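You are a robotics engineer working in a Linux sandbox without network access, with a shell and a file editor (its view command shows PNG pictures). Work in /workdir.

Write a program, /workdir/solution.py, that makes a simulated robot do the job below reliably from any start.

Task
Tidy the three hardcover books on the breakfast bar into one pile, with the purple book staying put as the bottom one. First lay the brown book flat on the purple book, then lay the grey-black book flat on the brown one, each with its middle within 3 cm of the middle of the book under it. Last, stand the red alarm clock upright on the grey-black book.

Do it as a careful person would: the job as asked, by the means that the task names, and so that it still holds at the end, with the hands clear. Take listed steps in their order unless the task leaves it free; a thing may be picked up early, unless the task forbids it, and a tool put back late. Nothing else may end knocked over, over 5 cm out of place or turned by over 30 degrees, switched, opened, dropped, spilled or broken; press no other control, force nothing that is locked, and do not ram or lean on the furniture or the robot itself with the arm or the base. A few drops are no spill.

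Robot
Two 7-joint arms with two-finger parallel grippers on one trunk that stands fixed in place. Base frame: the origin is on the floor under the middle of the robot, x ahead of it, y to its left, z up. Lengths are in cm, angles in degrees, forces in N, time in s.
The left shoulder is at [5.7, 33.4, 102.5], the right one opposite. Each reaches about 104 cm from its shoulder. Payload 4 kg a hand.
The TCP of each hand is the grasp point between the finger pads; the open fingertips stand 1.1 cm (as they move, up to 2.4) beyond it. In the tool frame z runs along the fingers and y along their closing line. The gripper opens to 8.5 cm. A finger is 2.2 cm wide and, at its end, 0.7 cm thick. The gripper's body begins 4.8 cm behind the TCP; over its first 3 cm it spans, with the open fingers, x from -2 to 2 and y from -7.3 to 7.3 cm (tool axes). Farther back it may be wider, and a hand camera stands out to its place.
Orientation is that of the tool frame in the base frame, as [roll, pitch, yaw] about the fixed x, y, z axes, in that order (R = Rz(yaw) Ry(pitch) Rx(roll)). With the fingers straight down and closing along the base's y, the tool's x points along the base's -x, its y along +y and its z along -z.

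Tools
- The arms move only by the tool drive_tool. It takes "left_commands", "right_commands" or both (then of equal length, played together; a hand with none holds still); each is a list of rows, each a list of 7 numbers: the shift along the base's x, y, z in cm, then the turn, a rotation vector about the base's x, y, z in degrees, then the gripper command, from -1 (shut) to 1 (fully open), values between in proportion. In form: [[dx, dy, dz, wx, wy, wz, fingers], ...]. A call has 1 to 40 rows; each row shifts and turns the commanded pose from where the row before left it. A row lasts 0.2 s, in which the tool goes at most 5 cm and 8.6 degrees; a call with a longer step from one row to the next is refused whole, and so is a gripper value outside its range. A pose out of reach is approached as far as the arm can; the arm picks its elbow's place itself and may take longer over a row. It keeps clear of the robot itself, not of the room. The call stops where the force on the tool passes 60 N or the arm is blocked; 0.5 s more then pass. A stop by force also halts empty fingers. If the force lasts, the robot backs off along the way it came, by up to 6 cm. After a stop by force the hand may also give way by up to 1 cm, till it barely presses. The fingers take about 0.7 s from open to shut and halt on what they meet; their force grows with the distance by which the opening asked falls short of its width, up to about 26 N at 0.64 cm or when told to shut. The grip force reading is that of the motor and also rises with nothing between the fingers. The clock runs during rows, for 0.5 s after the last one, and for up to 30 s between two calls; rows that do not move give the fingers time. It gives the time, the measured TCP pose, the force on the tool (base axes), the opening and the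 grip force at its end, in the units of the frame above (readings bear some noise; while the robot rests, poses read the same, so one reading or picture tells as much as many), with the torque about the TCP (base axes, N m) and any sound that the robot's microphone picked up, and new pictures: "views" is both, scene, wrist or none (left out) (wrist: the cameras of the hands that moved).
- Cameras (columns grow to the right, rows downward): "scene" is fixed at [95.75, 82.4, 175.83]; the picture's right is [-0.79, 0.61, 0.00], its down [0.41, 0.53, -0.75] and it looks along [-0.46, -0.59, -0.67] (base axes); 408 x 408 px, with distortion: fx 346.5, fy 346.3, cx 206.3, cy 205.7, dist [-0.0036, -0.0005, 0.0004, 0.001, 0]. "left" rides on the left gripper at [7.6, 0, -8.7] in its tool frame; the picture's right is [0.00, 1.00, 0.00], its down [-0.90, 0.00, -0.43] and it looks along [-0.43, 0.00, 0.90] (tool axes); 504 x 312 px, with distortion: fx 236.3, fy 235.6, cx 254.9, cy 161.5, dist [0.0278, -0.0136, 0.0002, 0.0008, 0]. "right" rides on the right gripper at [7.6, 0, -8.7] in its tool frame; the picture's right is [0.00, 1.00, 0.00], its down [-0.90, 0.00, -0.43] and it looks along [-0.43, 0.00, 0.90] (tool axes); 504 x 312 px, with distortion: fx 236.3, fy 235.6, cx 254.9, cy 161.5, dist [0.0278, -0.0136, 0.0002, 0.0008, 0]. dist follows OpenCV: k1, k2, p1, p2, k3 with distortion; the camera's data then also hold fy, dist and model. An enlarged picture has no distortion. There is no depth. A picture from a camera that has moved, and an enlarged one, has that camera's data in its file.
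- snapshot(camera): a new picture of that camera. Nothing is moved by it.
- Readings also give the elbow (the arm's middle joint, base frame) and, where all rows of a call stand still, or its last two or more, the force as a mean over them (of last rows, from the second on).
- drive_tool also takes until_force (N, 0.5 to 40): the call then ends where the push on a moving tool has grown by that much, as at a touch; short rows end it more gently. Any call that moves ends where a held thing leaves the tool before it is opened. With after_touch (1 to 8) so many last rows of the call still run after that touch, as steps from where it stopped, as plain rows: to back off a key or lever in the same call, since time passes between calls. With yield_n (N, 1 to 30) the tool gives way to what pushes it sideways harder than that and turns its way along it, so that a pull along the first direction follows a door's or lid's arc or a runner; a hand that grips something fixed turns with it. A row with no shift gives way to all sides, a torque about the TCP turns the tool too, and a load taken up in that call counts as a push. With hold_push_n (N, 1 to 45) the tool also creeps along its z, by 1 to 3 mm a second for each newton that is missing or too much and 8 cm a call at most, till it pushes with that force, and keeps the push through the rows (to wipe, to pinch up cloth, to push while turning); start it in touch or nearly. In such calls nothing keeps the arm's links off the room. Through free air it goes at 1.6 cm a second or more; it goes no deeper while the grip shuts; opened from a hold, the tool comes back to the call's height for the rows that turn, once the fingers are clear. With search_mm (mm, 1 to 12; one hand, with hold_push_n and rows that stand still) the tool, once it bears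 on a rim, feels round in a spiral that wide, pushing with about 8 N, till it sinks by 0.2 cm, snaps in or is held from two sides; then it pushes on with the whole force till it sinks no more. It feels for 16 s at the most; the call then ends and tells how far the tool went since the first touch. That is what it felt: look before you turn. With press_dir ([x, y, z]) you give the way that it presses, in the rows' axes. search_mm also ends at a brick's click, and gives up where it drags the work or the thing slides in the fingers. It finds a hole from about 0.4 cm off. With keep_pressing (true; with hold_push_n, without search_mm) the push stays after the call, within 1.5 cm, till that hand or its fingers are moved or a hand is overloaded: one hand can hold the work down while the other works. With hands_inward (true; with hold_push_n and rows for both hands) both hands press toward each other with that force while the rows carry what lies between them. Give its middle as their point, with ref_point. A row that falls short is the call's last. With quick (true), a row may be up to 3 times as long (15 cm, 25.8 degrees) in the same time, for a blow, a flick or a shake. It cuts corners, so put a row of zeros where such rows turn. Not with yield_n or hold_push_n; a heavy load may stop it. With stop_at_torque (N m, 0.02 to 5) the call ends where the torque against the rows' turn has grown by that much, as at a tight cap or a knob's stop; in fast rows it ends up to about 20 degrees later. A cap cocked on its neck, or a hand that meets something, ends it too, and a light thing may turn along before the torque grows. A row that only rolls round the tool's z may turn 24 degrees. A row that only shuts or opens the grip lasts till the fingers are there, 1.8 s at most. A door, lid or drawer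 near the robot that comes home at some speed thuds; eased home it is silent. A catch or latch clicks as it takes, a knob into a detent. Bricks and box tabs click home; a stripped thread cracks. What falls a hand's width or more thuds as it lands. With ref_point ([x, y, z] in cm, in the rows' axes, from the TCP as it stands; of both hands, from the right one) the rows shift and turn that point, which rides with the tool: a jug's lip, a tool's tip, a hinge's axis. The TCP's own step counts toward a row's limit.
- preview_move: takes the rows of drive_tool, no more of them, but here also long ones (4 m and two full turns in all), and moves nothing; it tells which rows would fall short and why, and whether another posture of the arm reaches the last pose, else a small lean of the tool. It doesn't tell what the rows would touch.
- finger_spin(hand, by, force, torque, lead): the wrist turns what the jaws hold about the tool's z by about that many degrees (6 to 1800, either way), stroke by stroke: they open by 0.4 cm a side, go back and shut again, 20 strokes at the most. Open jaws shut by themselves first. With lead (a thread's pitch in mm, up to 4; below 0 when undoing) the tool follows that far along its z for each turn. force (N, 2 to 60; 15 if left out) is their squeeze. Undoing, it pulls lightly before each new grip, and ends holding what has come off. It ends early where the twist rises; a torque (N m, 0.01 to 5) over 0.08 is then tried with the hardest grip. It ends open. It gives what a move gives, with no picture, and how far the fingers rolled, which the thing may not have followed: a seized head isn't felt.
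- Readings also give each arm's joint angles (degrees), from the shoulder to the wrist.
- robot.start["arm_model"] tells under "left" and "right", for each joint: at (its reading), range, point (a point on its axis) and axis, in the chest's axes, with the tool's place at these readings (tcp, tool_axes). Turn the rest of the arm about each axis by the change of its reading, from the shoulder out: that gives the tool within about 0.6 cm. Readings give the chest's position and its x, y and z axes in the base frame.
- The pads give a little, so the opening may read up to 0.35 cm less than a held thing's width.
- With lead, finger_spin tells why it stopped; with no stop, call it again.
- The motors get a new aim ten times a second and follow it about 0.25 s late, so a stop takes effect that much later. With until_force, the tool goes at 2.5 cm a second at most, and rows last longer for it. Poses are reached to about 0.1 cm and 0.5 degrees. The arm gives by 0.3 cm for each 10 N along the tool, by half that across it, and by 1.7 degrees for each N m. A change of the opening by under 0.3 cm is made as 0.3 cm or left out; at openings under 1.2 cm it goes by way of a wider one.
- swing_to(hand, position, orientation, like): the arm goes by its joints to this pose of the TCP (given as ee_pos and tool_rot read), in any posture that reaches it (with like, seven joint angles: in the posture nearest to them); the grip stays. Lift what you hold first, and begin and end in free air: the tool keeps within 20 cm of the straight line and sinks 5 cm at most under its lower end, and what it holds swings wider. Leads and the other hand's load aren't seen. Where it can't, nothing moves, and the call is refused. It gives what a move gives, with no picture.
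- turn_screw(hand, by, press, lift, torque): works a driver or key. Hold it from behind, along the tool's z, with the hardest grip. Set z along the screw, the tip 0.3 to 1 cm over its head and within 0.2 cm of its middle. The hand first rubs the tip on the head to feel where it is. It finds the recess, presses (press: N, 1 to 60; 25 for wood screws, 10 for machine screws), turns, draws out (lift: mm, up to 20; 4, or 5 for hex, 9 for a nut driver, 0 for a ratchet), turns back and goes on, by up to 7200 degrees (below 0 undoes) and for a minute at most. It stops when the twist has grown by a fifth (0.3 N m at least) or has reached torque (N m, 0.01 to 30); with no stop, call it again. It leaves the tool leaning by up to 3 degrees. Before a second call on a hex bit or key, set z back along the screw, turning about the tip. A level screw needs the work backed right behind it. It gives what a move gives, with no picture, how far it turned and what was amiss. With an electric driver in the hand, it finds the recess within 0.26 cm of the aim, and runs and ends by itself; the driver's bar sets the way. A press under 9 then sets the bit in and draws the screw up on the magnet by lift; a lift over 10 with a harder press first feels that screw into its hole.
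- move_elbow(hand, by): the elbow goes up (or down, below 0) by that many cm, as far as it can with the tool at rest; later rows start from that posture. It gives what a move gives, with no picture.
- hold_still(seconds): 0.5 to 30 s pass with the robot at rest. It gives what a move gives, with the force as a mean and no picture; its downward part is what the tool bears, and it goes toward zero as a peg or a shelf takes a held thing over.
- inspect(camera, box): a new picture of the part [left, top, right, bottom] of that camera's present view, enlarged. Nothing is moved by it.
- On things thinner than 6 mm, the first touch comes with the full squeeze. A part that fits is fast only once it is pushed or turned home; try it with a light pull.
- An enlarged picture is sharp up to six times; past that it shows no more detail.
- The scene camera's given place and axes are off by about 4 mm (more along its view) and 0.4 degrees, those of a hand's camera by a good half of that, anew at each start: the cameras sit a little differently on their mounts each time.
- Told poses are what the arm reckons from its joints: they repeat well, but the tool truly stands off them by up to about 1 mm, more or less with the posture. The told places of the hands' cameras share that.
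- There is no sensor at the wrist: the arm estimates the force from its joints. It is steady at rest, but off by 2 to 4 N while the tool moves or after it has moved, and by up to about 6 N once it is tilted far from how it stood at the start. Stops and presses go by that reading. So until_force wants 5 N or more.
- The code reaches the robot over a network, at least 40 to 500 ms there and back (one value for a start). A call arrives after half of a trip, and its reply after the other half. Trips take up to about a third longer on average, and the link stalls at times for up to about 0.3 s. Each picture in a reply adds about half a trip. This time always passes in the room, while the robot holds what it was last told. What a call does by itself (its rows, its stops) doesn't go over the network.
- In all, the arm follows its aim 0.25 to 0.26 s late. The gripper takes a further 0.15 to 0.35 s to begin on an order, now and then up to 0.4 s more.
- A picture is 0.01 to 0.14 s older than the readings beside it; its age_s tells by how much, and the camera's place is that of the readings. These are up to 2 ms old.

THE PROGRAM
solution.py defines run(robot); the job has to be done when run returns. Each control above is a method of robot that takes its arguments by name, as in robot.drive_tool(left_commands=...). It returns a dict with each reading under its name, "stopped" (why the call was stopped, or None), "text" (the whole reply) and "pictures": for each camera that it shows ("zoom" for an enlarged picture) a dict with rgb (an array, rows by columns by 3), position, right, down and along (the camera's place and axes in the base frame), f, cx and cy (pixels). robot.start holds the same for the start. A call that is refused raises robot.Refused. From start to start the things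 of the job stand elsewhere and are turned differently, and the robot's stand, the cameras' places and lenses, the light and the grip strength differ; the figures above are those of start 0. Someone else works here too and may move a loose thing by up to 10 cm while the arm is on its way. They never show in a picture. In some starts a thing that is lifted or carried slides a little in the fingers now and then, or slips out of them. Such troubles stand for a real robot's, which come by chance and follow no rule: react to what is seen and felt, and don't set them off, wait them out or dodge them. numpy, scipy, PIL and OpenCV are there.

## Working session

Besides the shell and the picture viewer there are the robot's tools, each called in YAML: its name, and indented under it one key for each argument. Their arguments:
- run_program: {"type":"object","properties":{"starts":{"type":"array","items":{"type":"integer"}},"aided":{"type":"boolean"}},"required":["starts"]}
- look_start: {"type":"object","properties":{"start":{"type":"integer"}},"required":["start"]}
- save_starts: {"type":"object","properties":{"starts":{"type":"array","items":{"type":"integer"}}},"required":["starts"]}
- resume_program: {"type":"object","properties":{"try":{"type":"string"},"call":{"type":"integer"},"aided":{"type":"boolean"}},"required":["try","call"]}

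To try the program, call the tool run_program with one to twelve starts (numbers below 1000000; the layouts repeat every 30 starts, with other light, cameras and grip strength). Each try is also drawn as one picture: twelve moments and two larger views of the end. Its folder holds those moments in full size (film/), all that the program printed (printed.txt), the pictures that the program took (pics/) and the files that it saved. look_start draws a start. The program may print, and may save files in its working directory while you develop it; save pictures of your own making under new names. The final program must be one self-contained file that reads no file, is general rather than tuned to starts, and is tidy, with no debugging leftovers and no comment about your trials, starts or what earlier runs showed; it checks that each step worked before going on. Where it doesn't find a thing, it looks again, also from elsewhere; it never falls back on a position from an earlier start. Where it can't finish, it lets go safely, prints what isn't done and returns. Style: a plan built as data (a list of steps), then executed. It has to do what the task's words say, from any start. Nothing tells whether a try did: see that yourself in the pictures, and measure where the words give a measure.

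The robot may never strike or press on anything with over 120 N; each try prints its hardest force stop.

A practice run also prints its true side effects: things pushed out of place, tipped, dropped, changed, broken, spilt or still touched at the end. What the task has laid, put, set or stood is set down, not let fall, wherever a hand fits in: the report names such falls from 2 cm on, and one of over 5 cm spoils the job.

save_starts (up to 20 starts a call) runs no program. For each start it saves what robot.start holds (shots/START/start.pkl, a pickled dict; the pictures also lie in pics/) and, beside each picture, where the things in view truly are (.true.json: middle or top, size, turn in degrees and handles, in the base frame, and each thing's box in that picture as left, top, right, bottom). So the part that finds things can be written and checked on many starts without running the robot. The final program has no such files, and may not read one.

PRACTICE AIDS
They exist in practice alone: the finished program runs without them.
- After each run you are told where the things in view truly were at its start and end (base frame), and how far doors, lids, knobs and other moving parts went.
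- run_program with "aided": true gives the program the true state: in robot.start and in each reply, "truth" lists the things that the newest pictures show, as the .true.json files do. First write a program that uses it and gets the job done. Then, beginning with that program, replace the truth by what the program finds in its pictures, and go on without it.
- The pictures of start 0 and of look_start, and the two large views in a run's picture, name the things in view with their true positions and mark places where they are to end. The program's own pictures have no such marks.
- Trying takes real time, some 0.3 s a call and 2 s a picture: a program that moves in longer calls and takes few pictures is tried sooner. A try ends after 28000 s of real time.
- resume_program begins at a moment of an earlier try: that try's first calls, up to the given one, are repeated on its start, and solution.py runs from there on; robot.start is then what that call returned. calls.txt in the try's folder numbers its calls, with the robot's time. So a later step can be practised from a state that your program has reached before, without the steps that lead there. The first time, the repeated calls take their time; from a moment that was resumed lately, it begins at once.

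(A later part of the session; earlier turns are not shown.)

run_program:
  starts: [0]
  aided: true

```text
start 0: the program ran to its end; ended at 4 s after 5 calls; force stops 0; side effects: none; picture: runs/002_start0/film.png
truly, at the start (base frame, cm): book middle [71.8, 34.5, 93.2], turned -46.0 degrees; book middle [71.5, 7.6, 93.0], turned 0.0 degrees; book middle [71.0, -22.0, 93.1], turned 0.0 degrees; alarm clock middle [87.0, 17.7, 99.1], turned 49.0 degrees
truly, at the end (base frame, cm): book middle [71.8, 34.5, 93.2], turned -46.0 degrees; book middle [71.5, 7.6, 93.0], turned 0.0 degrees; book middle [71.0, -22.0, 93.1], turned 0.0 degrees; alarm clock middle [87.0, 17.7, 99.1], turned 49.0 degrees
, 75.2, -0.1, 100.2, 146.9]
right_elbow: [9.29, -31.51, 144.4]
left joints allow a turn about the tool's z of: [350.0, 0.0]
chest position: [0.0, 0.0, 102.47]
chest axes: [[1.0, -0.0001, 0.0], [0.0001, 1.0, 0.0], [0.0, 0.0, 1.0]]
time: 3.9
left_ee_pos: [54.84, 37.3, 118.54]
left_tool_rot: [-179.8, -6.0, -179.8]
left_ft_force: [0.5, -0.1, 0.5]
left_torque: [0.1, 0.17, 0.17]
left_finger_gap: 8.53
left_finger_force: 0.0
left_joint angles: [-5.3, 33.3, -0.9, 34.9, 0.8, 117.8, -175.3]
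left_elbow: [28.9, 35.69, 137.7]
right_ee_pos: [51.38, -14.65, 119.44]
right_tool_rot: [180.0, -5.3, 180.0]
right_ft_force: [-2.4, -0.4, -2.2]
right_torque: [0.17, -0.59, -0.05]
right_finger_gap: 8.53
right_finger_force: 0.0
right_joint angles: [21.6, 32.5, 2.7, 34.5, -3.7, 118.0, 159.2]
right_elbow: [27.2, -25.18, 138.01]
right hand out of reach, approached as far as the arm can: row 4 (row 4: joint 6 at its end (1 is at the shoulder); short by 1.3 cm and 1.0 degrees)
right joints allow a turn about the tool's z of: [340.0, -20.0]
chest position: [0.01, 0.0, 102.47]
chest axes: [[1.0, 0.0, 0.0], [0.0, 1.0, 0.0], [0.0, 0.0, 1.0]]
2.09 times; it has an f, cx and cy of its own {'position': array([ 48.23,  37.39, 128.02]), 'right': array([-0.005 ,  1.    , -0.0037]), 'down': array([0.9429, 0.006 , 0.333 ]), 'along': array([ 0.333 , -0.0018, -0.9429]), 'f': 492.8, 'cx': 262.2, 'cy': 232.0, 'age_s': 0.032} (313, 504, 3)
{'stopped': None, 'text': 'left hand would fall short: row 1, 2 (row 1: joint 4 at its end (1 is at the shoulder); short by 11.4 cm and 39.0 degrees; no clear posture reaches the last pose from here; it does with the tool turned by [-1.0, -21.0, 21.0] degrees about the base axes)', 'left hand would fall short': 'row 1, 2 (row 1: joint 4 at its end (1 is at the shoulder); short by 11.4 cm and 39.0 degrees; no clear posture reaches the last pose from here; it does with the tool turned by [-1.0, -21.0, 21.0] degrees about the base axes)', 'truth': [{'name': 'book', 'centre': [71.8, 34.5, 93.2], 'size': [3.4, 15.0, 22.0], 'yaw': -46.0, 'tilt': 90, 'foot_top_z': [91.5, 94.9]}, {'name': 'book', 'centre': [71.5, 7.6, 93.0], 'size': [2.9, 15.5, 22.8], 'yaw': 0.0, 'tilt': 90, 'foot_top_z': [91.5, 94.4]}, {'name': 'book', 'centre': [71.0, -22.0, 93.1], 'size': [3.2, 13.6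, 20.0], 'yaw': 0.0, 'tilt': 90, 'foot_top_z': [91.5, 94.7]}, {'name': 'alarm clock', 'centre': [87.0, 17.7, 99.1], 'size': [9.9, 5.5, 15.4], 'yaw': 49.0, 'tilt': 4, 'foot_top_z': [91.3, 107.0]}], 'pictures': {}}
```

```bash
cd /workdir; ls -R runs/002_start0; cat runs/002_start0/printed.txt | head -40; cat runs/002_start0/calls.txt
```

```text
runs/002_start0:
calls.txt
film
film.png
pics
printed.txt
solution.py

runs/002_start0/film:
00_0s.png
01_0s.png
02_2s.png
03_2s.png
04_2s.png
05_2s.png
06_4s.png
07_4s.png
08_4s.png
09_4s.png
10_4s.png
11_4s.png

runs/002_start0/pics:
000_left.json
000_left.png
000_right.json
000_right.png
000_scene.json
000_scene.png
001_zoom.json
001_zoom.png
002_left.json
002_left.png
002_scene.json
002_scene.png
003_right.json
003_right.png
003_scene.json
003_scene.png
004_zoom.json
004_zoom.png
['stopped', 'text', 'time', 'left_ee_pos', 'left_tool_rot', 'left_ft_force', 'left_torque', 'left_finger_gap', 'left_finger_force', 'left_joint angles', 'left_elbow', 'right_ee_pos', 'right_tool_rot', 'right_ft_force', 'right_torque', 'right_finger_gap', 'right_finger_force', 'right_joint angles', 'right_elbow', 'chest position', 'chest axes', 'truth', 'pictures', 'arm_model']
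[{'name': 'book', 'centre': [71.8, 34.5, 93.2], 'size': [3.4, 15.0, 22.0], 'yaw': -46.0, 'tilt': 90, 'foot_top_z': [91.5, 94.9]}, {'name': 'book', 'centre': [71.5, 7.6, 93.0], 'size': [2.9, 15.5, 22.8], 'yaw': 0.0, 'tilt': 90, 'foot_top_z': [91.5, 94.4]}, {'name': 'book', 'centre': [71.0, -22.0, 93.1], 'size': [3.2, 13.6, 20.0], 'yaw': 0.0, 'tilt': 90, 'foot_top_z': [91.5, 94.7]}, {'name': 'alarm clock', 'centre': [87.0, 17.7, 99.1], 'size': [9.9, 5.5, 15.4], 'yaw': 49.0, 'tilt': 4, 'foot_top_z': [91.3, 107.0]}]
['Refused', 'start']
2.03 times; it has an f, cx and cy of its own {'position': array([ 95.75,  82.4 , 175.83]), 'right': array([-0.7904,  0.6126,  0.    ]), 'down': array([ 0.4077,  0.526 , -0.7464]), 'along': array([-0.4572, -0.5899, -0.6655]), 'f': 705.1, 'cx': 339.3, 'cy': 93.1, 'age_s': 0.042} (408, 408, 3)
time: 2.4
left_ee_pos: [54.86, 37.25, 118.51]
left_tool_rot: [-179.8, -6.1, -179.8]
left_ft_force: [0.4, -0.3, 1.0]
left_torque: [0.07, 0.18, 0.2]
left_finger_gap: 8.53
left_finger_force: 0.0
left_joint angles: [-5.2, 33.4, -0.9, 34.8, 0.9, 117.9, -175.4]
left_elbow: [28.98, 35.61, 137.6]
left hand out of reach, approached as far as the arm can: row 8 (row 8: joint 6, 7 at its end (1 is at the shoulder); short by 1.2 cm and 1.0 degrees)
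right_ee_pos: [34.76, -14.22, 118.88]
right_tool_rot: [-179.9, -0.3, 179.8]
right_ft_force: [-0.7, -1.2, -0.5]
right_torque: [0.22, -0.23, 0.0]
right_finger_gap: 8.53
right_finger_force: 0.2
right_joint angles: [32.7, 4.8, -0.1, 75.2, -0.1, 100.2, 146.9]
right_elbow: [9.29, -31.51, 144.4]
left joints allow a turn about the tool's z of: [350.0, 0.0]
chest position: [0.0, 0.0, 102.47]
chest axes: [[1.0, -0.0001, 0.0], [0.0001, 1.0, 0.0], [0.0, 0.0, 1.0]]
time: 3.9
left_ee_pos: [54.84, 37.3, 118.54]
left_tool_rot: [-179.8, -6.0, -179.8]
left_ft_force: [0.5, -0.1, 0.5]
left_torque: [0.1, 0.17, 0.17]
left_finger_gap: 8.53
left_finger_force: 0.0
left_joint angles: [-5.3, 33.3, -0.9, 34.9, 0.8, 117.8, -175.3]
left_elbow: [28.9, 35.69, 137.7]
right_ee_pos: [51.38, -14.65, 119.44]
right_tool_rot: [180.0, -5.3, 180.0]
right_ft_force: [-2.4, -0.4, -2.2]
right_torque: [0.17, -0.59, -0.05]
right_finger_gap: 8.53
right_finger_force: 0.0
1 0.0 s inspect
2 2.4 s drive_tool
3 3.9 s drive_tool
4 4.0 s inspect
5 4.1 s preview_move
```

View /workdir/runs/002_start0/film.png

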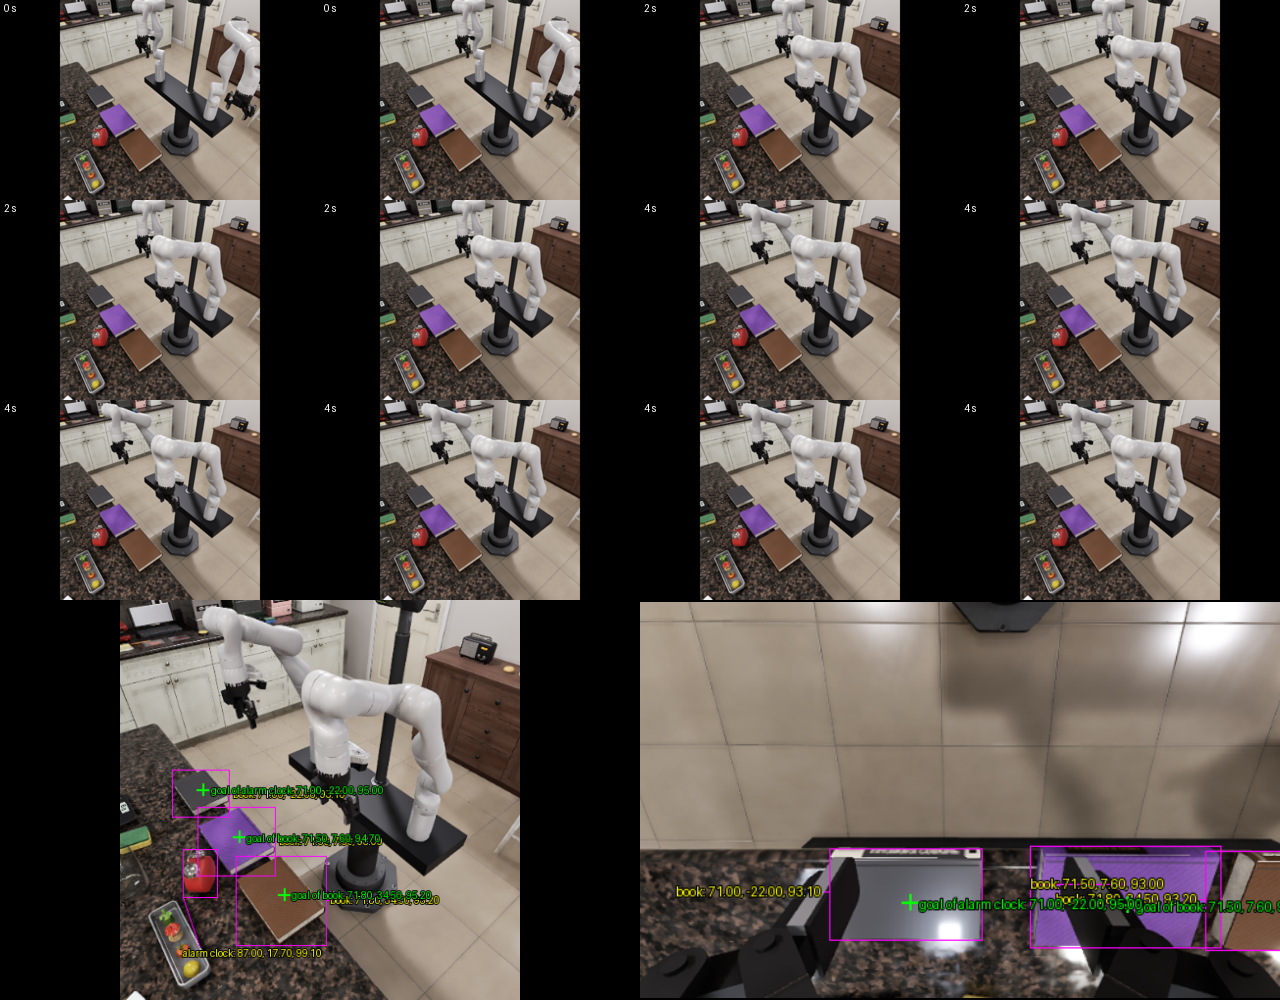

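```bash
cd /workdir; python3 - <<'E'
from PIL import Image
p='runs/002_start0/pics/'
W=Image.new('RGB',(1008+816,1248))
W.paste(Image.open(p+'002_left.png').resize((1008,624),Image.LANCZOS),(0,0))
W.paste(Image.open(p+'003_right.png').resize((1008,624),Image.LANCZOS),(0,624))
W.paste(Image.open(p+'001_zoom.png').resize((816,816),Image.LANCZOS),(1008,0))
W.paste(Image.open(p+'004_zoom.png'),(1008,816))
W.save('/tmp/a.png')
E
```

```text
(no output)
```

View /tmp/a.png

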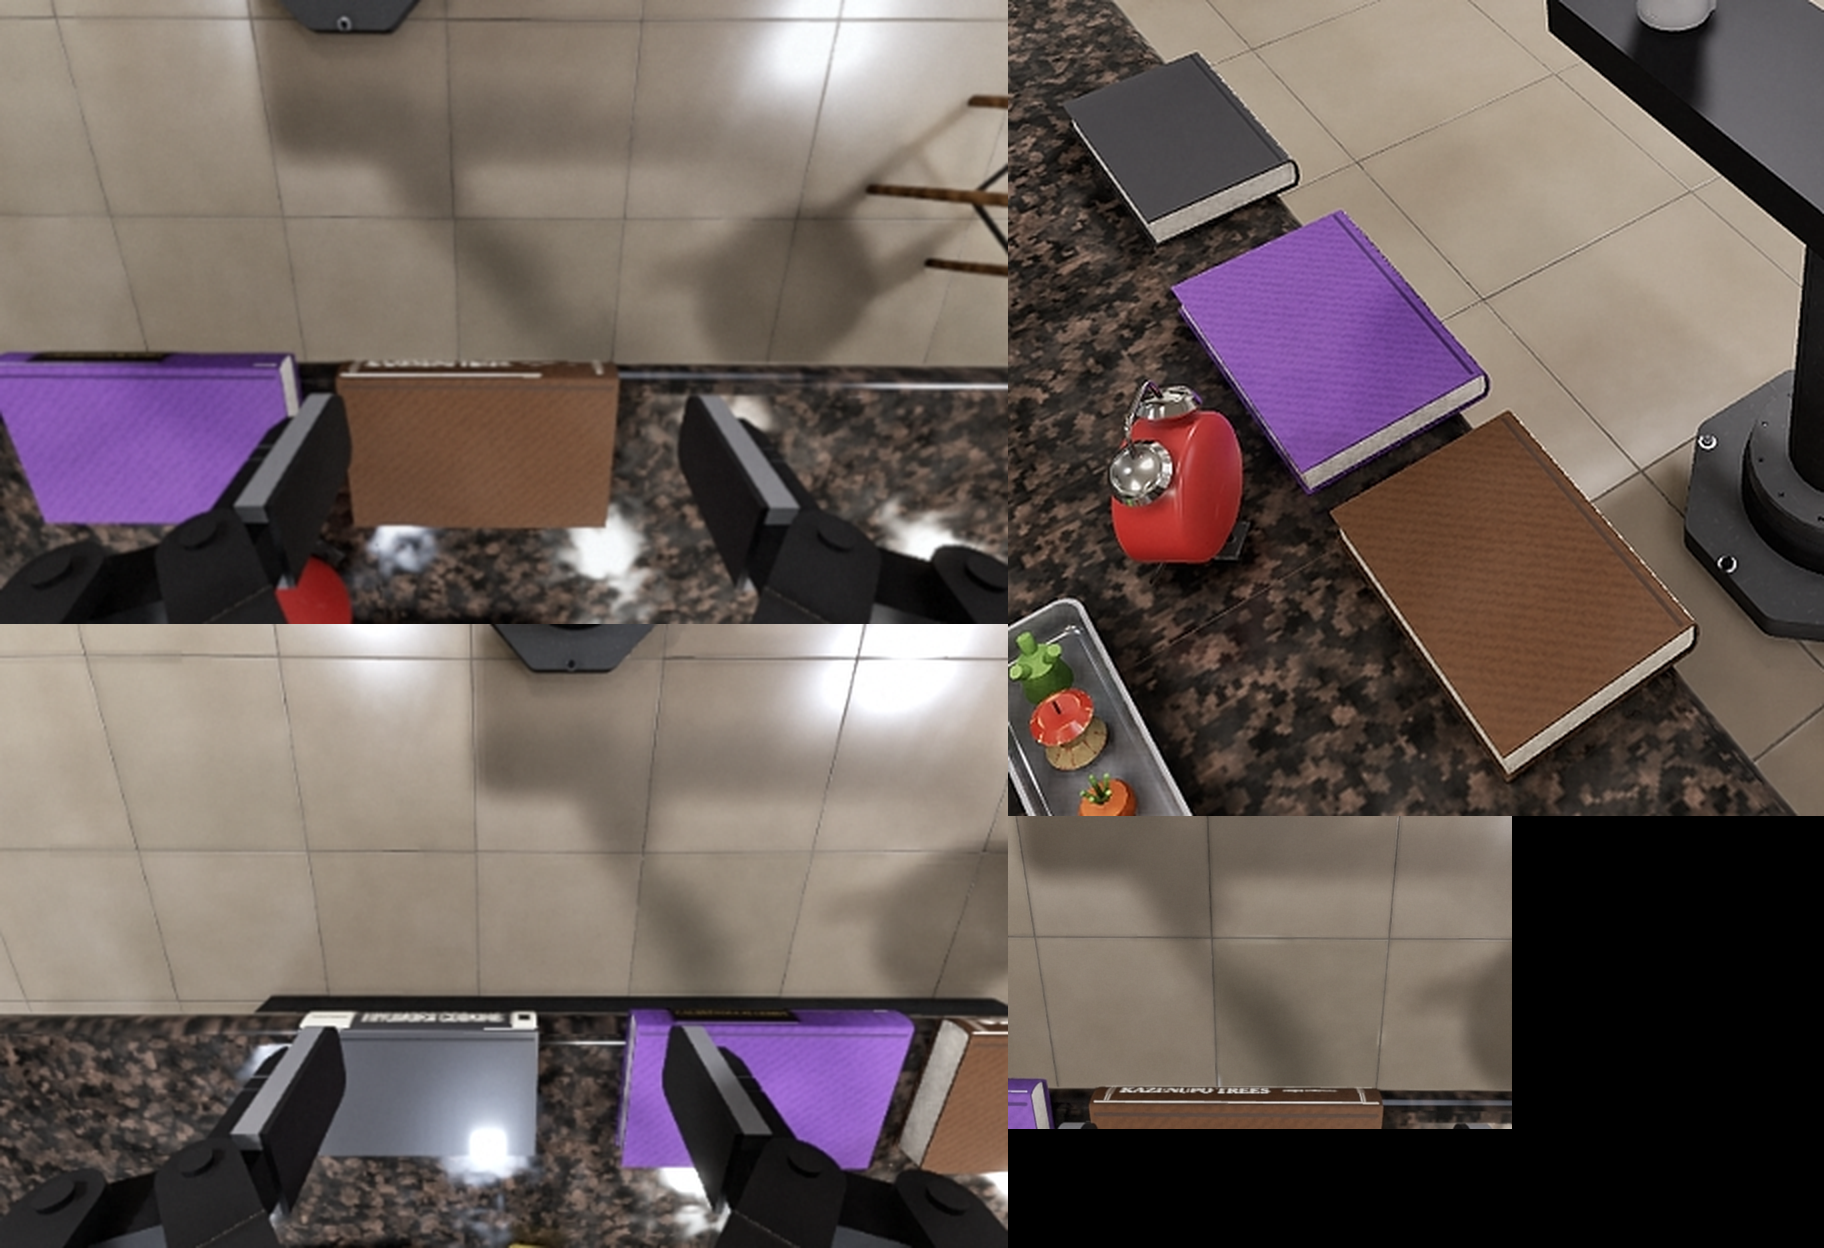

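```bash
cd /workdir; cat > dev/kin.py <<'E'
import numpy as np, pickle
from scipy.spatial.transform import Rotation as Rot
def skew(a): return np.array([[0,-a[2],a[1]],[a[2],0,-a[0]],[-a[1],a[0],0]])
class Arm:
    def __init__(s,start,h):
        m=start['arm_model'][h]; C=np.array(start['chest axes'],float).T; c=np.array(start['chest position'])
        s.at=np.array(m['at']); s.lim=np.array(m['range'])
        s.P=np.array(m['point'])@C.T+c; s.A=np.array(m['axis'])@C.T; s.A/=np.linalg.norm(s.A,axis=1)[:,None]
        s.tcp=C@np.array(m['tcp'])+c; s.R=C@np.array(m['tool_axes']).T
        s.K=[skew(a) for a in s.A]
    def fk(s,q):
        R=np.eye(3);t=np.zeros(3);P=[];A=[]
        for i in range(7):
            P.append(R@s.P[i]+t);A.append(R@s.A[i])
            th=np.radians(q[i]-s.at[i]);K=s.K[i]
            Ri=np.eye(3)+np.sin(th)*K+(1-np.cos(th))*K@K
            t=t+R@(s.P[i]-Ri@s.P[i]);R=R@Ri
        return R@s.tcp+t,R@s.R,np.array(P),np.array(A)
    def ik(s,p,R,q0,it=60,center=0.0):
        q=np.array(q0,float); mid=s.lim.mean(1); half=(s.lim[:,1]-s.lim[:,0])/2
        for k in range(it):
            t,T,P,A=s.fk(q)
            e=np.r_[p-t,30*Rot.from_matrix(R@T.T).as_rotvec()]
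            J=np.vstack([np.cross(A,t-P).T,30*A.T])
            n=np.linalg.norm(e)
            if n>10:e*=10/n
            Ji=J.T@np.linalg.inv(J@J.T+1*np.eye(6))
            dq=np.degrees(Ji@e)
            if center and k<it-8:
                u=(q-mid)/half
                dq+=(np.eye(7)-Ji@J)@(-center*u**7)
            q=np.clip(q+dq,s.lim[:,0],s.lim[:,1])
            if n<0.02 and not center:break
        return q,n
    def margin(s,q): return np.minimum(q-s.lim[:,0],s.lim[:,1]-q)
def tool(az,el,roll=0):
    # az: heading, el: degrees below the horizon; roll 0: camera below/robot side, y = left
    a,e=np.radians([az,el]); z=np.array([np.cos(a)*np.cos(e),np.sin(a)*np.cos(e),-np.sin(e)])
    y=np.array([-np.sin(a),np.cos(a),0]); x=np.cross(y,z)
    return np.c_[x,y,z]@Rot.from_euler('z',roll,degrees=True).as_matrix()
E
cat > dev/t1.py <<'E'
from kin import *
np.set_printoptions(precision=0,suppress=True,linewidth=200)
st=pickle.load(open('../shots/0/start.pkl','rb'))
arms={h:Arm(st,h) for h in('left','right')}
for h in arms:
    t,T,P,A=arms[h].fk(np.zeros(7)); print(h,t.round(2),T.round(2));print(P.round(2).tolist());print(A.round(2).tolist())
def best(h,p,R):
    a=arms[h];out=[]
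    rng=np.random.default_rng(0)
    for k in range(10):
        q0=np.array([rng.uniform(-90,90),rng.uniform(10,60),rng.uniform(-40,40),rng.uniform(60,130),rng.uniform(-170,170),rng.uniform(-90,90),rng.uniform(-170,170)])
        q,n=a.ik(p,R,q0,center=30)
        if n<0.1: out.append((a.margin(q).min(),q,a.fk(q)[2][3]))
    out.sort(key=lambda x:-x[0]); return out[:1]
for h,ys,azs in(('right',(34.5,24.5,7.6,-2.4),(0,15,30,45)),('left',(-32,-22,-2.4,7.6),(0,-15,-30,-45))):
  for az in azs:
    for y in ys:
      for x in (51,61):
        r=best(h,np.array([x,y,93.2]),tool(az,0,90))
        print(h,az,(x,y),[(round(m),q,e) for m,q,e in r])
E
cd dev; time python3 t1.py
```

```text
left [  6.  33. 207.] [[-1. -0. -0.]
 [ 0. -1.  0.]
 [-0.  0.  1.]]
[[6.01, 33.0, 89.63], [6.01, 33.54, 102.47], [6.01, 34.18, 123.51], [6.0, 33.54, 144.55], [6.0, 32.9, 165.39], [6.0, 32.88, 175.99], [6.0, 32.86, 192.74]]
[[0.0, 0.0, -1.0], [0.0, 1.0, 0.0], [-0.0, 0.0, 1.0], [0.0, 1.0, 0.0], [-0.0, -0.0, 1.0], [0.0, 1.0, 0.0], [-0.0, 0.0, 1.0]]
right [  6. -33. 207.] [[-1. -0.  0.]
 [ 0. -1.  0.]
 [ 0.  0.  1.]]
[[5.99, -33.0, 89.63], [5.99, -33.54, 102.47], [6.0, -34.18, 123.51], [5.99, -33.54, 144.54], [5.99, -32.9, 165.39], [5.99, -32.88, 175.98], [6.0, -32.86, 192.72]]
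[[0.0, 0.0, 1.0], [0.0, 1.0, 0.0], [0.0, 0.0, -1.0], [0.0, 1.0, -0.0], [-0.0, -0.0, -1.0], [0.0, 1.0, -0.0], [-0.0, -0.0, -1.0]]
right 0 (51, 34.5) [(36, array([ 81.,  81.,   9.,  38.,  87.,  76., -30.]), array([ 13.,   8., 109.]))]
right 0 (61, 34.5) [(19, array([ 71.,  88.,   4.,  21.,  93.,  71., -21.]), array([ 20.,   7., 104.]))]
right 0 (51, 24.5) [(52, array([ 89.,  71.,  26.,  72.,  82.,  65., -52.]), array([  7.,   7., 116.]))]
right 0 (61, 24.5) [(49, array([ 72.,  72.,  11.,  63.,  98.,  68., -49.]), array([ 19.,   5., 115.]))]
right 0 (51, 7.6) [(36, array([ 85.,  61.,  21., 109., 102.,  69., -83.]), array([  9.,   4., 123.]))]
right 0 (61, 7.6) [(45, array([ 72.,  62.,  19., 100., 113.,  67., -80.]), array([ 18.,   2., 122.]))]
right 0 (51, -2.4) [(19, array([  83.,   61.,   24.,  126.,  112.,   72., -102.]), array([ 11.,   4., 123.]))]
right 0 (61, -2.4) [(28, array([ 68.,  61.,  23., 117., 124.,  71., -97.]), array([ 20.,   1., 123.]))]
right 15 (51, 34.5) [(53, array([ 81.,  71.,  11.,  66., 105.,  64., -53.]), array([ 13.,   6., 116.]))]
right 15 (61, 34.5) [(51, array([ 72.,  75.,  12.,  56., 108.,  56., -50.]), array([ 19.,   6., 113.]))]
right 15 (51, 24.5) [(54, array([ 93.,  68.,  35.,  91., 104.,  52., -77.]), array([  4.,   6., 118.]))]
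right 15 (61, 24.5) [(56, array([ 73.,  67.,  17.,  82., 119.,  59., -72.]), array([ 18.,   4., 119.]))]
right 15 (51, 7.6) [(23, array([  82.,   61.,   23.,  122.,  127.,   74., -102.]), array([ 12.,   3., 123.]))]
right 15 (61, 7.6) [(33, array([ 68.,  61.,  22., 112., 138.,  71., -99.]), array([ 20.,   1., 123.]))]
right 15 (51, -2.4) [(7, array([  77.,   64.,   27.,  138.,  136.,   86., -120.]), array([ 15.,   4., 121.]))]
right 15 (61, -2.4) [(19, array([  63.,   62.,   28.,  126.,  149.,   81., -113.]), array([ 24.,  -0., 122.]))]
right 30 (51, 34.5) [(51, array([ 88.,  69.,  31.,  83., 124.,  49., -84.]), array([  8.,   6., 117.]))]
right 30 (61, 34.5) [(45, array([ 79.,  74.,  37.,  73., 130.,  40., -89.]), array([ 14.,   7., 114.]))]
right 30 (51, 24.5) [(38, array([ 84.,  63.,  26., 103., 137.,  63., -96.]), array([ 11.,   4., 121.]))]
right 30 (61, 24.5) [(29, array([  74.,   66.,   29.,   93.,  146.,   56., -100.]), array([ 17.,   4., 119.]))]
right 30 (51, 7.6) [(14, array([  77.,   63.,   30.,  131.,  151.,   86., -118.]), array([ 15.,   4., 121.]))]
right 30 (61, 7.6) [(12, array([  67.,   64.,   35.,  119.,  163.,   79., -119.]), array([ 22.,   2., 120.]))]
right 30 (51, -2.4) [(4, array([ -11.,  121.,  -85.,  141.,   26.,  -96., -159.]), array([ 41., -41.,  81.]))]
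right 30 (61, -2.4) [(12, array([ -16.,   91.,  -67.,  127., -163.,   84.,  -18.]), array([ 46., -45., 102.]))]
right 45 (51, 34.5) [(20, array([  81.,   67.,   30.,   92.,  155.,   57., -105.]), array([ 13.,   5., 119.]))]
right 45 (61, 34.5) [(11, array([  73.,   71.,   36.,   80.,  164.,   50., -114.]), array([ 18.,   5., 116.]))]
right 45 (51, 24.5) [(12, array([  79.,   64.,   33.,  110.,  163.,   72., -115.]), array([ 14.,   4., 121.]))]
right 45 (61, 24.5) [(8, array([  10.,   94.,  -76.,   95., -167.,   62.,  -16.]), array([ 48., -27., 100.]))]
right 45 (51, 7.6) [(14, array([  -4.,   88.,  -62.,  131., -160.,   85.,  -22.]), array([ 48., -37., 104.]))]
right 45 (61, 7.6) [(17, array([  -3.,   74.,  -48.,  116., -158.,   71.,  -48.]), array([ 46., -36., 115.]))]
right 45 (51, -2.4) [(5, array([ -30.,  120.,  -86.,  140.,   13.,  -63., -158.]), array([ 37., -53.,  82.]))]
right 45 (61, -2.4) [(21, array([ -14.,   69.,  -39.,  124., -145.,   72.,  -57.]), array([ 44., -43., 118.]))]
left 0 (51, -32) [(47, array([  86.,   78.,   24.,   49., -104.,  -69.,  -36.]), array([  9.,  -8., 111.]))]
left 0 (61, -32) [(35, array([  76.,   83.,   23.,   37., -101.,  -64.,  -30.]), array([ 17.,  -7., 108.]))]
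left 0 (51, -22) [(54, array([  95.,   72.,   37.,   79., -103.,  -57.,  -56.]), array([  3.,  -7., 115.]))]
left 0 (61, -22) [(55, array([ 76.,  71.,  20.,  70., -85., -62., -54.]), array([ 16.,  -6., 116.]))]
left 0 (51, -2.4) [(27, array([ 86.,  61.,  25., 118., 106.,  69.,  87.]), array([  9.,  -4., 123.]))]
left 0 (61, -2.4) [(36, array([ 66.,  60.,  14., 109., -60., -73., -86.]), array([ 22.,  -0., 123.]))]
left 0 (51, 7.6) [(11, array([ 82.,  63.,  28., 134., 118.,  73.,  66.]), array([ 12.,  -4., 121.]))]
left 0 (61, 7.6) [(21, array([  62.,   60.,   21.,  124.,  -49.,  -78., -103.]), array([ 24.,   1., 123.]))]
left -15 (51, -32) [(55, array([ 88.,  71.,  26.,  73., -82., -56., -60.]), array([  8.,  -7., 116.]))]
left -15 (61, -32) [(54, array([ 70.,  72.,   9.,  63., -66., -59., -55.]), array([ 20.,  -5., 115.]))]
left -15 (51, -22) [(49, array([ 82.,  63.,  16.,  96., -65., -67., -76.]), array([ 12.,  -4., 122.]))]
left -15 (61, -22) [(58, array([ 73.,  66.,  20.,  87., -58., -59., -77.]), array([ 18.,  -4., 120.]))]
left -15 (51, -2.4) [(14, array([  79.,   61.,   24.,  131.,  -49.,  -80., -111.]), array([ 14.,  -3., 122.]))]
left -15 (61, -2.4) [(25, array([ 56.,  59.,  12., 120., -35., -82., -97.]), array([ 27.,   3., 124.]))]
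left -15 (51, 7.6) [(0, array([  73.,   69.,   31.,  145.,  -39.,  -94., -131.]), array([ 18.,  -5., 117.]))]
left -15 (61, 7.6) [(13, array([  48.,   60.,   17.,  132.,  -23.,  -94., -108.]), array([ 31.,   6., 123.]))]
left -30 (51, -32) [(57, array([ 79.,  65.,  16.,  88., -49., -60., -80.]), array([ 14.,  -4., 120.]))]
left -30 (61, -32) [(59, array([ 66.,  67.,  10.,  78., -39., -56., -77.]), array([ 22.,  -2., 119.]))]
left -30 (51, -22) [(38, array([ 68.,  59.,   4., 107., -37., -77., -85.]), array([ 20.,  -0., 124.]))]
left -30 (61, -22) [(48, array([ 62.,  62.,  12.,  97., -28., -66., -89.]), array([ 24.,   0., 122.]))]
left -30 (51, -2.4) [(7, array([  62.,   62.,   19.,  138.,  -22., -101., -112.]), array([ 24.,   0., 122.]))]
left -30 (61, -2.4) [(22, array([ 12.,  65., -31., 123.,   3., -93., -62.]), array([ 43.,  26., 121.]))]
left -30 (51, 7.6) []
left -30 (61, 7.6) [(14, array([-19.,  79., -52., 131.,  21., -85., -35.]), array([ 45.,  47., 111.]))]
left -45 (51, -32) [(49, array([ 65.,  62.,   6.,  96., -19., -67., -88.]), array([ 22.,  -1., 122.]))]
left -45 (61, -32) [(59, array([ 57.,  65.,   8.,  84., -10., -58., -92.]), array([ 27.,   1., 120.]))]
left -45 (51, -22) [(32, array([ 40.,  62., -21., 113.,  -5., -84., -71.]), array([ 35.,  10., 123.]))]
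left -45 (61, -22) [(45, array([ 27.,  66., -28., 100.,   6., -70., -66.]), array([ 40.,  16., 120.]))]
left -45 (51, -2.4) [(9, array([ -20.,  117.,  -85.,  136., -164.,   70., -163.]), array([41., 47., 84.]))]
left -45 (61, -2.4) [(24, array([-10.,  72., -45., 121.,  28., -71., -51.]), array([ 45.,  40., 116.]))]
left -45 (51, 7.6) [(3, array([ -42.,  113.,  -78.,  142., -165.,   56., -166.]), array([34., 60., 86.]))]
left -45 (61, 7.6) [(20, array([-27.,  73., -46., 125.,  42., -64., -52.]), array([ 41.,  52., 115.]))]
real	0m7.808s
user	0m7.873s
sys	0m0.068s
```

```bash
cd /workdir; cat > dev/head.py <<'E'
class B:
    def __init__(s,robot):
        s.robot=robot; s.r=robot.start; s.g={h:(1. if s.r[h+'_finger_gap']>8 else -1.) for h in('left','right')}
        s.truth=s.r.get('truth')
    def pose(s,h): return np.array(s.r[h+'_ee_pos'],float), Rot.from_euler('xyz',s.r[h+'_tool_rot'],degrees=True).as_matrix()
    def show(s,h,tag=''):
        r=s.r
        print(tag,h,'t',r['time'],r[h+'_ee_pos'],r[h+'_tool_rot'],'F',r[h+'_ft_force'],'T',r[h+'_torque'],'gap',r[h+'_finger_gap'],r[h+'_finger_force'],'q',r[h+'_joint angles'],'stop',r['stopped'])
        for l in r['text'].split('\n'):
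            if not l.startswith(('left_','right_','chest','time')): print('     >>',l)
    def move(s,h,p=None,R=None,g=None,d=None,step=4.5,ang=8,tag='',**k):
        p0,R0=s.pose(h)
        if d is not None:p=p0+np.array(d)
        p=p0 if p is None else np.array(p,float); R=R0 if R is None else R
        if g is not None:s.g[h]=g
        w=Rot.from_matrix(R@R0.T).as_rotvec(degrees=True); d=p-p0
        n=int(max(1,np.ceil(np.linalg.norm(d)/step),np.ceil(np.linalg.norm(w)/ang)))
        s.r=s.robot.drive_tool(**{h+'_commands':[[*map(float,d/n),*map(float,w/n),s.g[h]]]*n},**k)
        s.show(h,tag); 
        if k.get('views'): print('    truth',[(t['centre'],t['yaw'],t['tilt'],t['foot_top_z']) for t in s.r.get('truth',[])])
    def swing(s,h,p,R,like=None):
        k={} if like is None else {'like':[float(x) for x in like]}
        s.r=s.robot.swing_to(hand=h,position=[float(x) for x in p],orientation=[float(x) for x in Rot.from_matrix(R).as_euler('xyz',degrees=True)],**k)
        s.show(h,'swing')
E
cat > dev/e1.py <<'E'
def run(robot):
    b=B(robot)
    T=b.truth; br,pu,gr,ck=[np.array(t['centre']) for t in T]
    # press drag brown
    h='left'
    b.move(h,br+[2,0,12],tool(0,70),views='both')
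    b.move(h,br+[2,0,4.5],tool(0,70))
    b.move(h,d=[0,0,-3],step=0.3,until_force=6,tag='touch')
    b.move(h,d=[-4.5,0,0],step=0.4,hold_push_n=15,press_dir=[0,0,-1],views='both',tag='drag')
    b.move(h,d=[0,0,10],views='both')
    b.move(h,[35,55,118],tool(0,80))
    h='right'
    b.move(h,gr+[8.8,0,12],tool(0,70),views='both')
    b.move(h,gr+[8.8,0,0.2],tool(0,70),step=1,views='both')
    for i in range(4): b.move(h,d=[-1.4,0,0],step=0.4,tag='hook')
    b.move(h,d=[1,0,10],views='both')
    # look at clock
    b.move(h,[72,4,108],tool(35,45),views='both')
    robot.inspect(camera='right',box=[126,60,378,216])
    b.move(h,[50,-20,118],tool(0,70))
    b.move(h,[35,-45,118],tool(0,80))
E
cat dev/kin.py dev/head.py dev/e1.py > solution.py
```

```text
(no output)
```

run_program:
  starts: [0]
  aided: true

```text
start 0: the program crashed; ended at 18 s after 7 calls; force stops 0; side effects: none; picture: runs/003_start0/film.png
truly, at the start (base frame, cm): book middle [71.8, 34.5, 93.2], turned -46.0 degrees; book middle [71.5, 7.6, 93.0], turned 0.0 degrees; book middle [71.0, -22.0, 93.1], turned 0.0 degrees; alarm clock middle [87.0, 17.7, 99.1], turned 49.0 degrees
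truly, at the end (base frame, cm): book middle [71.8, 34.5, 93.2], turned -46.0 degrees; book middle [71.5, 7.6, 93.0], turned 0.0 degrees; book middle [71.0, -22.0, 93.1], turned 0.0 degrees; alarm clock middle [87.0, 17.7, 99.1], turned 49.0 degrees; sponge middle [98.0, -12.0, 93.1]; kitchen scale middle [105.0, -30.0, 92.4], turned -90.0 degrees; measuring jug middle [104.0, 2.7, 98.5], turned -90.0 degrees
t joints allow a turn about the tool's z of: [360.0, -30.0]
    truth [([71.8, 34.5, 93.2], -20.0, 90, [91.5, 94.9]), ([71.5, 7.6, 93.0], 0.0, 90, [91.5, 94.4]), ([71.0, -22.0, 93.1], 0.0, 90, [91.5, 94.7]), ([87.0, 17.7, 99.1], 49.0, 4, [91.3, 107.0]), ([99.0, 32.6, 93.6], -90.0, 0, [91.9, 95.3]), ([99.0, 37.8, 93.1], -90.0, 0, [91.9, 94.4]), ([99.0, 30.0, 93.0], -90.0, 0, [91.5, 94.5]), ([99.0, 27.4, 94.4], -90.0, 0, [91.9, 96.9]), ([99.0, 22.0, 93.9], -90.0, 0, [91.9, 95.9]), ([111.5, 37.0, 92.3], -70.0, 0, [91.5, 93.1]), ([111.5, 42.0, 92.3], -80.0, 0, [91.5, 93.1]), ([111.5, 47.0, 92.3], -90.0, 0, [91.5, 93.1])]
 left t 11.7 [69.17, 34.36, 104.8] [179.9, 19.9, -180.0] F [-0.7, 0.3, -2.0] T [-0.1, -0.08, 0.0] gap 8.53 0.1 q [10.0, 31.3, 20.9, 68.4, -14.3, 62.5, -169.3] stop None
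     >> left joints allow a turn about the tool's z of: [360.0, -10.0]
    truth [([71.8, 34.5, 93.2], -46.0, 90, [91.5, 94.9]), ([71.5, 7.6, 93.0], 0.0, 90, [91.5, 94.4]), ([71.0, -22.0, 93.1], 0.0, 90, [91.5, 94.7]), ([87.0, 17.7, 99.1], 49.0, 4, [91.3, 107.0]), ([99.0, 32.6, 93.6], -90.0, 0, [91.9, 95.3]), ([99.0, 37.8, 93.1], -90.0, 0, [91.9, 94.4]), ([99.0, 27.4, 94.4], -90.0, 0, [91.9, 96.9]), ([99.0, 30.0, 93.0], -90.0, 0, [91.5, 94.5]), ([99.0, 22.0, 93.9], -90.0, 0, [91.9, 95.9]), ([111.5, 37.0, 92.3], -70.0, 0, [91.5, 93.1]), ([111.5, 42.0, 92.3], -80.0, 0, [91.5, 93.1])]
 left t 15.1 [35.18, 54.94, 117.96] [-179.8, 10.2, 179.9] F [-1.0, 0.5, 0.4] T [-0.15, -0.23, 0.14] gap 8.53 0.2 q [-10.8, 0.9, 33.5, 82.2, -7.7, 89.9, -136.1] stop None
     >> left joints allow a turn about the tool's z of: [310.0, -30.0]
 right t 18.0 [79.84, -22.1, 104.95] [-179.9, 19.9, -179.9] F [-0.7, -1.6, -0.5] T [0.29, -0.13, 0.09] gap 8.53 0.1 q [10.8, 52.4, 4.8, 26.7, -0.8, 81.3, 171.6] stop None
     >> right joints allow a turn about the tool's z of: [360.0, 0.0]
Traceback (most recent call last):
  File "solution.py", line 77, in run
    b.move(h,gr+[8.8,0,12],tool(0,70),views='both')
    ~~~~~~^^^^^^^^^^^^^^^^^^^^^^^^^^^^^^^^^^^^^^^^^
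  File "solution.py", line 60, in move
    if k.get('views'): print('    truth',[(t['centre'],t['yaw'],t['tilt'],t['foot_top_z']) for t in s.r.get('truth',[])])
                                                       ~^^^^^^^
KeyError: 'yaw'
```

```bash
cd /workdir; grep -v truth runs/003_start0/printed.txt | head -20 | cut -c1-330; sed -i "s/print('    truth',\[(t\['centre'\],t\['yaw'\],t\['tilt'\],t\['foot_top_z'\]) for t in s.r.get('truth',\[\])\])/print('    truth',[(t['centre'],t.get('yaw'),t.get('tilt'),t['foot_top_z']) for t in s.r.get('truth',[]) if t['name'] in('book','alarm clock')])/" dev/head.py; sed -i "s/if not l.startswith(('left_','right_','chest','time'))/if not l.startswith(('left_','right_','chest','time')) and 'joints allow' not in l/" dev/head.py; tail -12 dev/head.py
```

```text
 left t 3.7 [73.75, 34.58, 105.36] [-180.0, 19.9, -180.0] F [-0.9, 0.2, -1.5] T [0.08, -0.26, 0.02] gap 8.53 0.0 q [1.4, 37.8, 6.9, 54.6, -5.8, 68.0, -175.4] stop None
     >> left joints allow a turn about the tool's z of: [360.0, 0.0]
 left t 5.5 [73.8, 34.3, 97.55] [-180.0, 19.9, -180.0] F [0.6, 0.3, 0.7] T [-0.07, 0.13, 0.02] gap 8.53 0.0 q [5.7, 39.9, 14.3, 65.6, -12.7, 55.8, -170.9] stop None
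     >> left joints allow a turn about the tool's z of: [360.0, -20.0]
touch left t 7.5 [73.81, 34.33, 96.19] [-180.0, 19.9, -180.0] F [-0.7, -0.4, 2.1] T [0.12, -0.1, 0.28] gap 8.53 0.1 q [7.6, 40.8, 18.0, 67.2, -16.3, 54.3, -168.4] stop stopped in row 8 (left hand): the force on the tool changed by as much as was asked; the commanded pose now lies on the row's line, as far along as the tool got
     >> left joints allow a turn about the tool's z of: [360.0, -20.0]
     >> stopped in row 8 (left hand): the force on the tool changed by as much as was asked; the commanded pose now lies on the row's line, as far along as the tool got
drag left t 10.5 [69.88, 34.42, 96.11] [-179.9, 21.3, -179.9] F [8.9, 1.6, 14.8] T [-0.2, 0.23, 0.31] gap 8.68 2.2 q [8.8, 34.8, 18.2, 79.2, -16.4, 47.0, -166.7] stop None
     >> left joints allow a turn about the tool's z of: [360.0, -30.0]
 left t 11.7 [69.17, 34.36, 104.8] [179.9, 19.9, -180.0] F [-0.7, 0.3, -2.0] T [-0.1, -0.08, 0.0] gap 8.53 0.1 q [10.0, 31.3, 20.9, 68.4, -14.3, 62.5, -169.3] stop None
     >> left joints allow a turn about the tool's z of: [360.0, -10.0]
 left t 15.1 [35.18, 54.94, 117.96] [-179.8, 10.2, 179.9] F [-1.0, 0.5, 0.4] T [-0.15, -0.23, 0.14] gap 8.53 0.2 q [-10.8, 0.9, 33.5, 82.2, -7.7, 89.9, -136.1] stop None
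     >> left joints allow a turn about the tool's z of: [310.0, -30.0]
 right t 18.0 [79.84, -22.1, 104.95] [-179.9, 19.9, -179.9] F [-0.7, -1.6, -0.5] T [0.29, -0.13, 0.09] gap 8.53 0.1 q [10.8, 52.4, 4.8, 26.7, -0.8, 81.3, 171.6] stop None
     >> right joints allow a turn about the tool's z of: [360.0, 0.0]
Traceback (most recent call last):
```

```bash
cd /workdir; cat > dev/e1.py <<'E'
def run(robot):
    b=B(robot)
    T=b.truth; br,pu,gr,ck=[np.array(t['centre']) for t in T]
    h='right'
    b.move(h,gr+[8.3,0,12],tool(0,70),views='both')
    b.move(h,gr+[8.3,0,0.3],tool(0,70),step=1,views='both')
    for i in range(4): b.move(h,d=[-1.4,0,0],step=0.4,tag='hook',views='scene')
    b.move(h,d=[1,0,0]);b.move(h,d=[0,0,12],views='both')
    # look at clock
    b.move(h,[72,4,110],tool(35,45),views='both')
    robot.inspect(camera='right',box=[126,60,378,216])
    b.move(h,[50,-20,118],tool(0,70))
    b.move(h,[35,-55,118],tool(-20,80))
    h='left'
    b.move(h,[70,36,108],tool(-40,45),views='both')
    robot.inspect(camera='left',box=[126,60,378,216])
    b.move(h,[45,30,118],tool(-20,60))
    b.swing(h,[48,-22,112],tool(-5,0,90),like=[95,72,37,79,-103,-57,-56])
    robot.snapshot(camera='scene')
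    b.move(h,[48,-22,93.1],views='both')
    b.move(h,[56,-22,93.1],views='both')
E
cat dev/kin.py dev/head.py dev/e1.py > solution.py
```

```text
(no output)
```

run_program:
  starts: [0]
  aided: true

```text
start 0: the program crashed; ended at 28 s after 16 calls; force stops 0; side effects: book on the floor; book was dropped, not set down; picture: runs/004_start0/film.png
truly, at the start (base frame, cm): book middle [71.8, 34.5, 93.2], turned -46.0 degrees; book middle [71.5, 7.6, 93.0], turned 0.0 degrees; book middle [71.0, -22.0, 93.1], turned 0.0 degrees; alarm clock middle [87.0, 17.7, 99.1], turned 49.0 degrees
truly, at the end (base frame, cm): book middle [71.8, 34.5, 93.2], turned -46.0 degrees; book middle [71.5, 7.6, 93.0], turned 0.0 degrees; book middle [62.5, -30.7, 1.6], turned -158.0 degrees; alarm clock middle [87.0, 17.7, 99.1], turned 49.0 degrees
51.7, 165.2] stop None
 right t 14.8 [74.74, -22.06, 105.21] [179.9, 19.9, 179.9] F [-1.1, -1.0, -1.4] T [0.25, -0.18, 0.1] gap 8.53 0.1 q [8.5, 41.5, -5.1, 48.1, 7.7, 71.1, 166.9] stop None
    truth [([71.8, 34.5, 93.2], -46.0, 90, [91.5, 94.9]), ([71.5, 7.6, 93.0], 0.0, 90, [91.5, 94.4]), ([87.0, 17.7, 99.1], 49.0, 4, [91.3, 107.0])]
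 right t 16.6 [71.96, 4.04, 110.01] [-179.5, 45.2, -144.6] F [-2.4, -2.1, -1.2] T [0.53, -0.42, 0.34] gap 8.53 0.1 q [8.5, 37.8, -36.8, 66.8, 30.6, 37.3, 168.1] stop None
    truth [([71.8, 34.5, 93.2], -46.0, 90, [91.5, 94.9]), ([71.5, 7.6, 93.0], 0.0, 90, [91.5, 94.4]), ([87.0, 17.7, 99.1], 49.0, 4, [91.3, 107.0])]
 right t 18.9 [50.08, -19.98, 118.08] [179.5, 20.0, 180.0] F [-2.0, -0.5, -1.8] T [0.16, -0.31, 0.08] gap 8.53 0.2 q [-6.8, 8.1, -33.0, 77.8, 12.6, 77.0, 154.1] stop None
 right t 22.7 [34.99, -54.99, 117.96] [-179.8, 9.9, 160.0] F [-0.5, -2.2, -1.6] T [0.3, -0.02, 0.05] gap 8.53 0.1 q [62.3, -21.4, 72.5, 84.3, 22.1, 91.9, 173.6] stop None
 left t 25.5 [70.02, 35.84, 107.97] [179.8, 44.9, 139.8] F [0.6, -0.1, 1.3] T [0.0, 0.05, 0.15] gap 8.53 0.1 q [-24.9, 29.2, -8.4, 78.6, -42.2, 54.1, -101.5] stop None
    truth [([71.8, 34.5, 93.2], -46.0, 90, [91.5, 94.9]), ([71.5, 7.6, 93.0], 0.0, 90, [91.5, 94.4]), ([87.0, 17.7, 99.1], 49.0, 4, [91.3, 107.0])]
 left t 27.8 [44.98, 30.17, 118.0] [-179.9, 30.4, 160.3] F [-0.3, 0.7, 0.7] T [-0.15, -0.03, 0.25] gap 8.53 0.0 q [-14.9, -9.5, -6.9, 98.1, -16.3, 64.8, -149.0] stop None
Traceback (most recent call last):
  File "solution.py", line 82, in run
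    b.swing(h,[48,-22,112],tool(-5,0,90),like=[95,72,37,79,-103,-57,-56])
    ~~~~~~~^^^^^^^^^^^^^^^^^^^^^^^^^^^^^^^^^^^^^^^^^^^^^^^^^^^^^^^^^^^^^^
  File "solution.py", line 63, in swing
    s.r=s.robot.swing_to(hand=h,position=[float(x) for x in p],orientation=[float(x) for x in Rot.from_matrix(R).as_euler('xyz',degrees=True)],**k)
        ~~~~~~~~~~~~~~~~^^^^^^^^^^^^^^^^^^^^^^^^^^^^^^^^^^^^^^^^^^^^^^^^^^^^^^^^^^^^^^^^^^^^^^^^^^^^^^^^^^^^^^^^^^^^^^^^^^^^^^^^^^^^^^^^^^^^^^^^^^^
Refused: it found no way there; nothing moved
```

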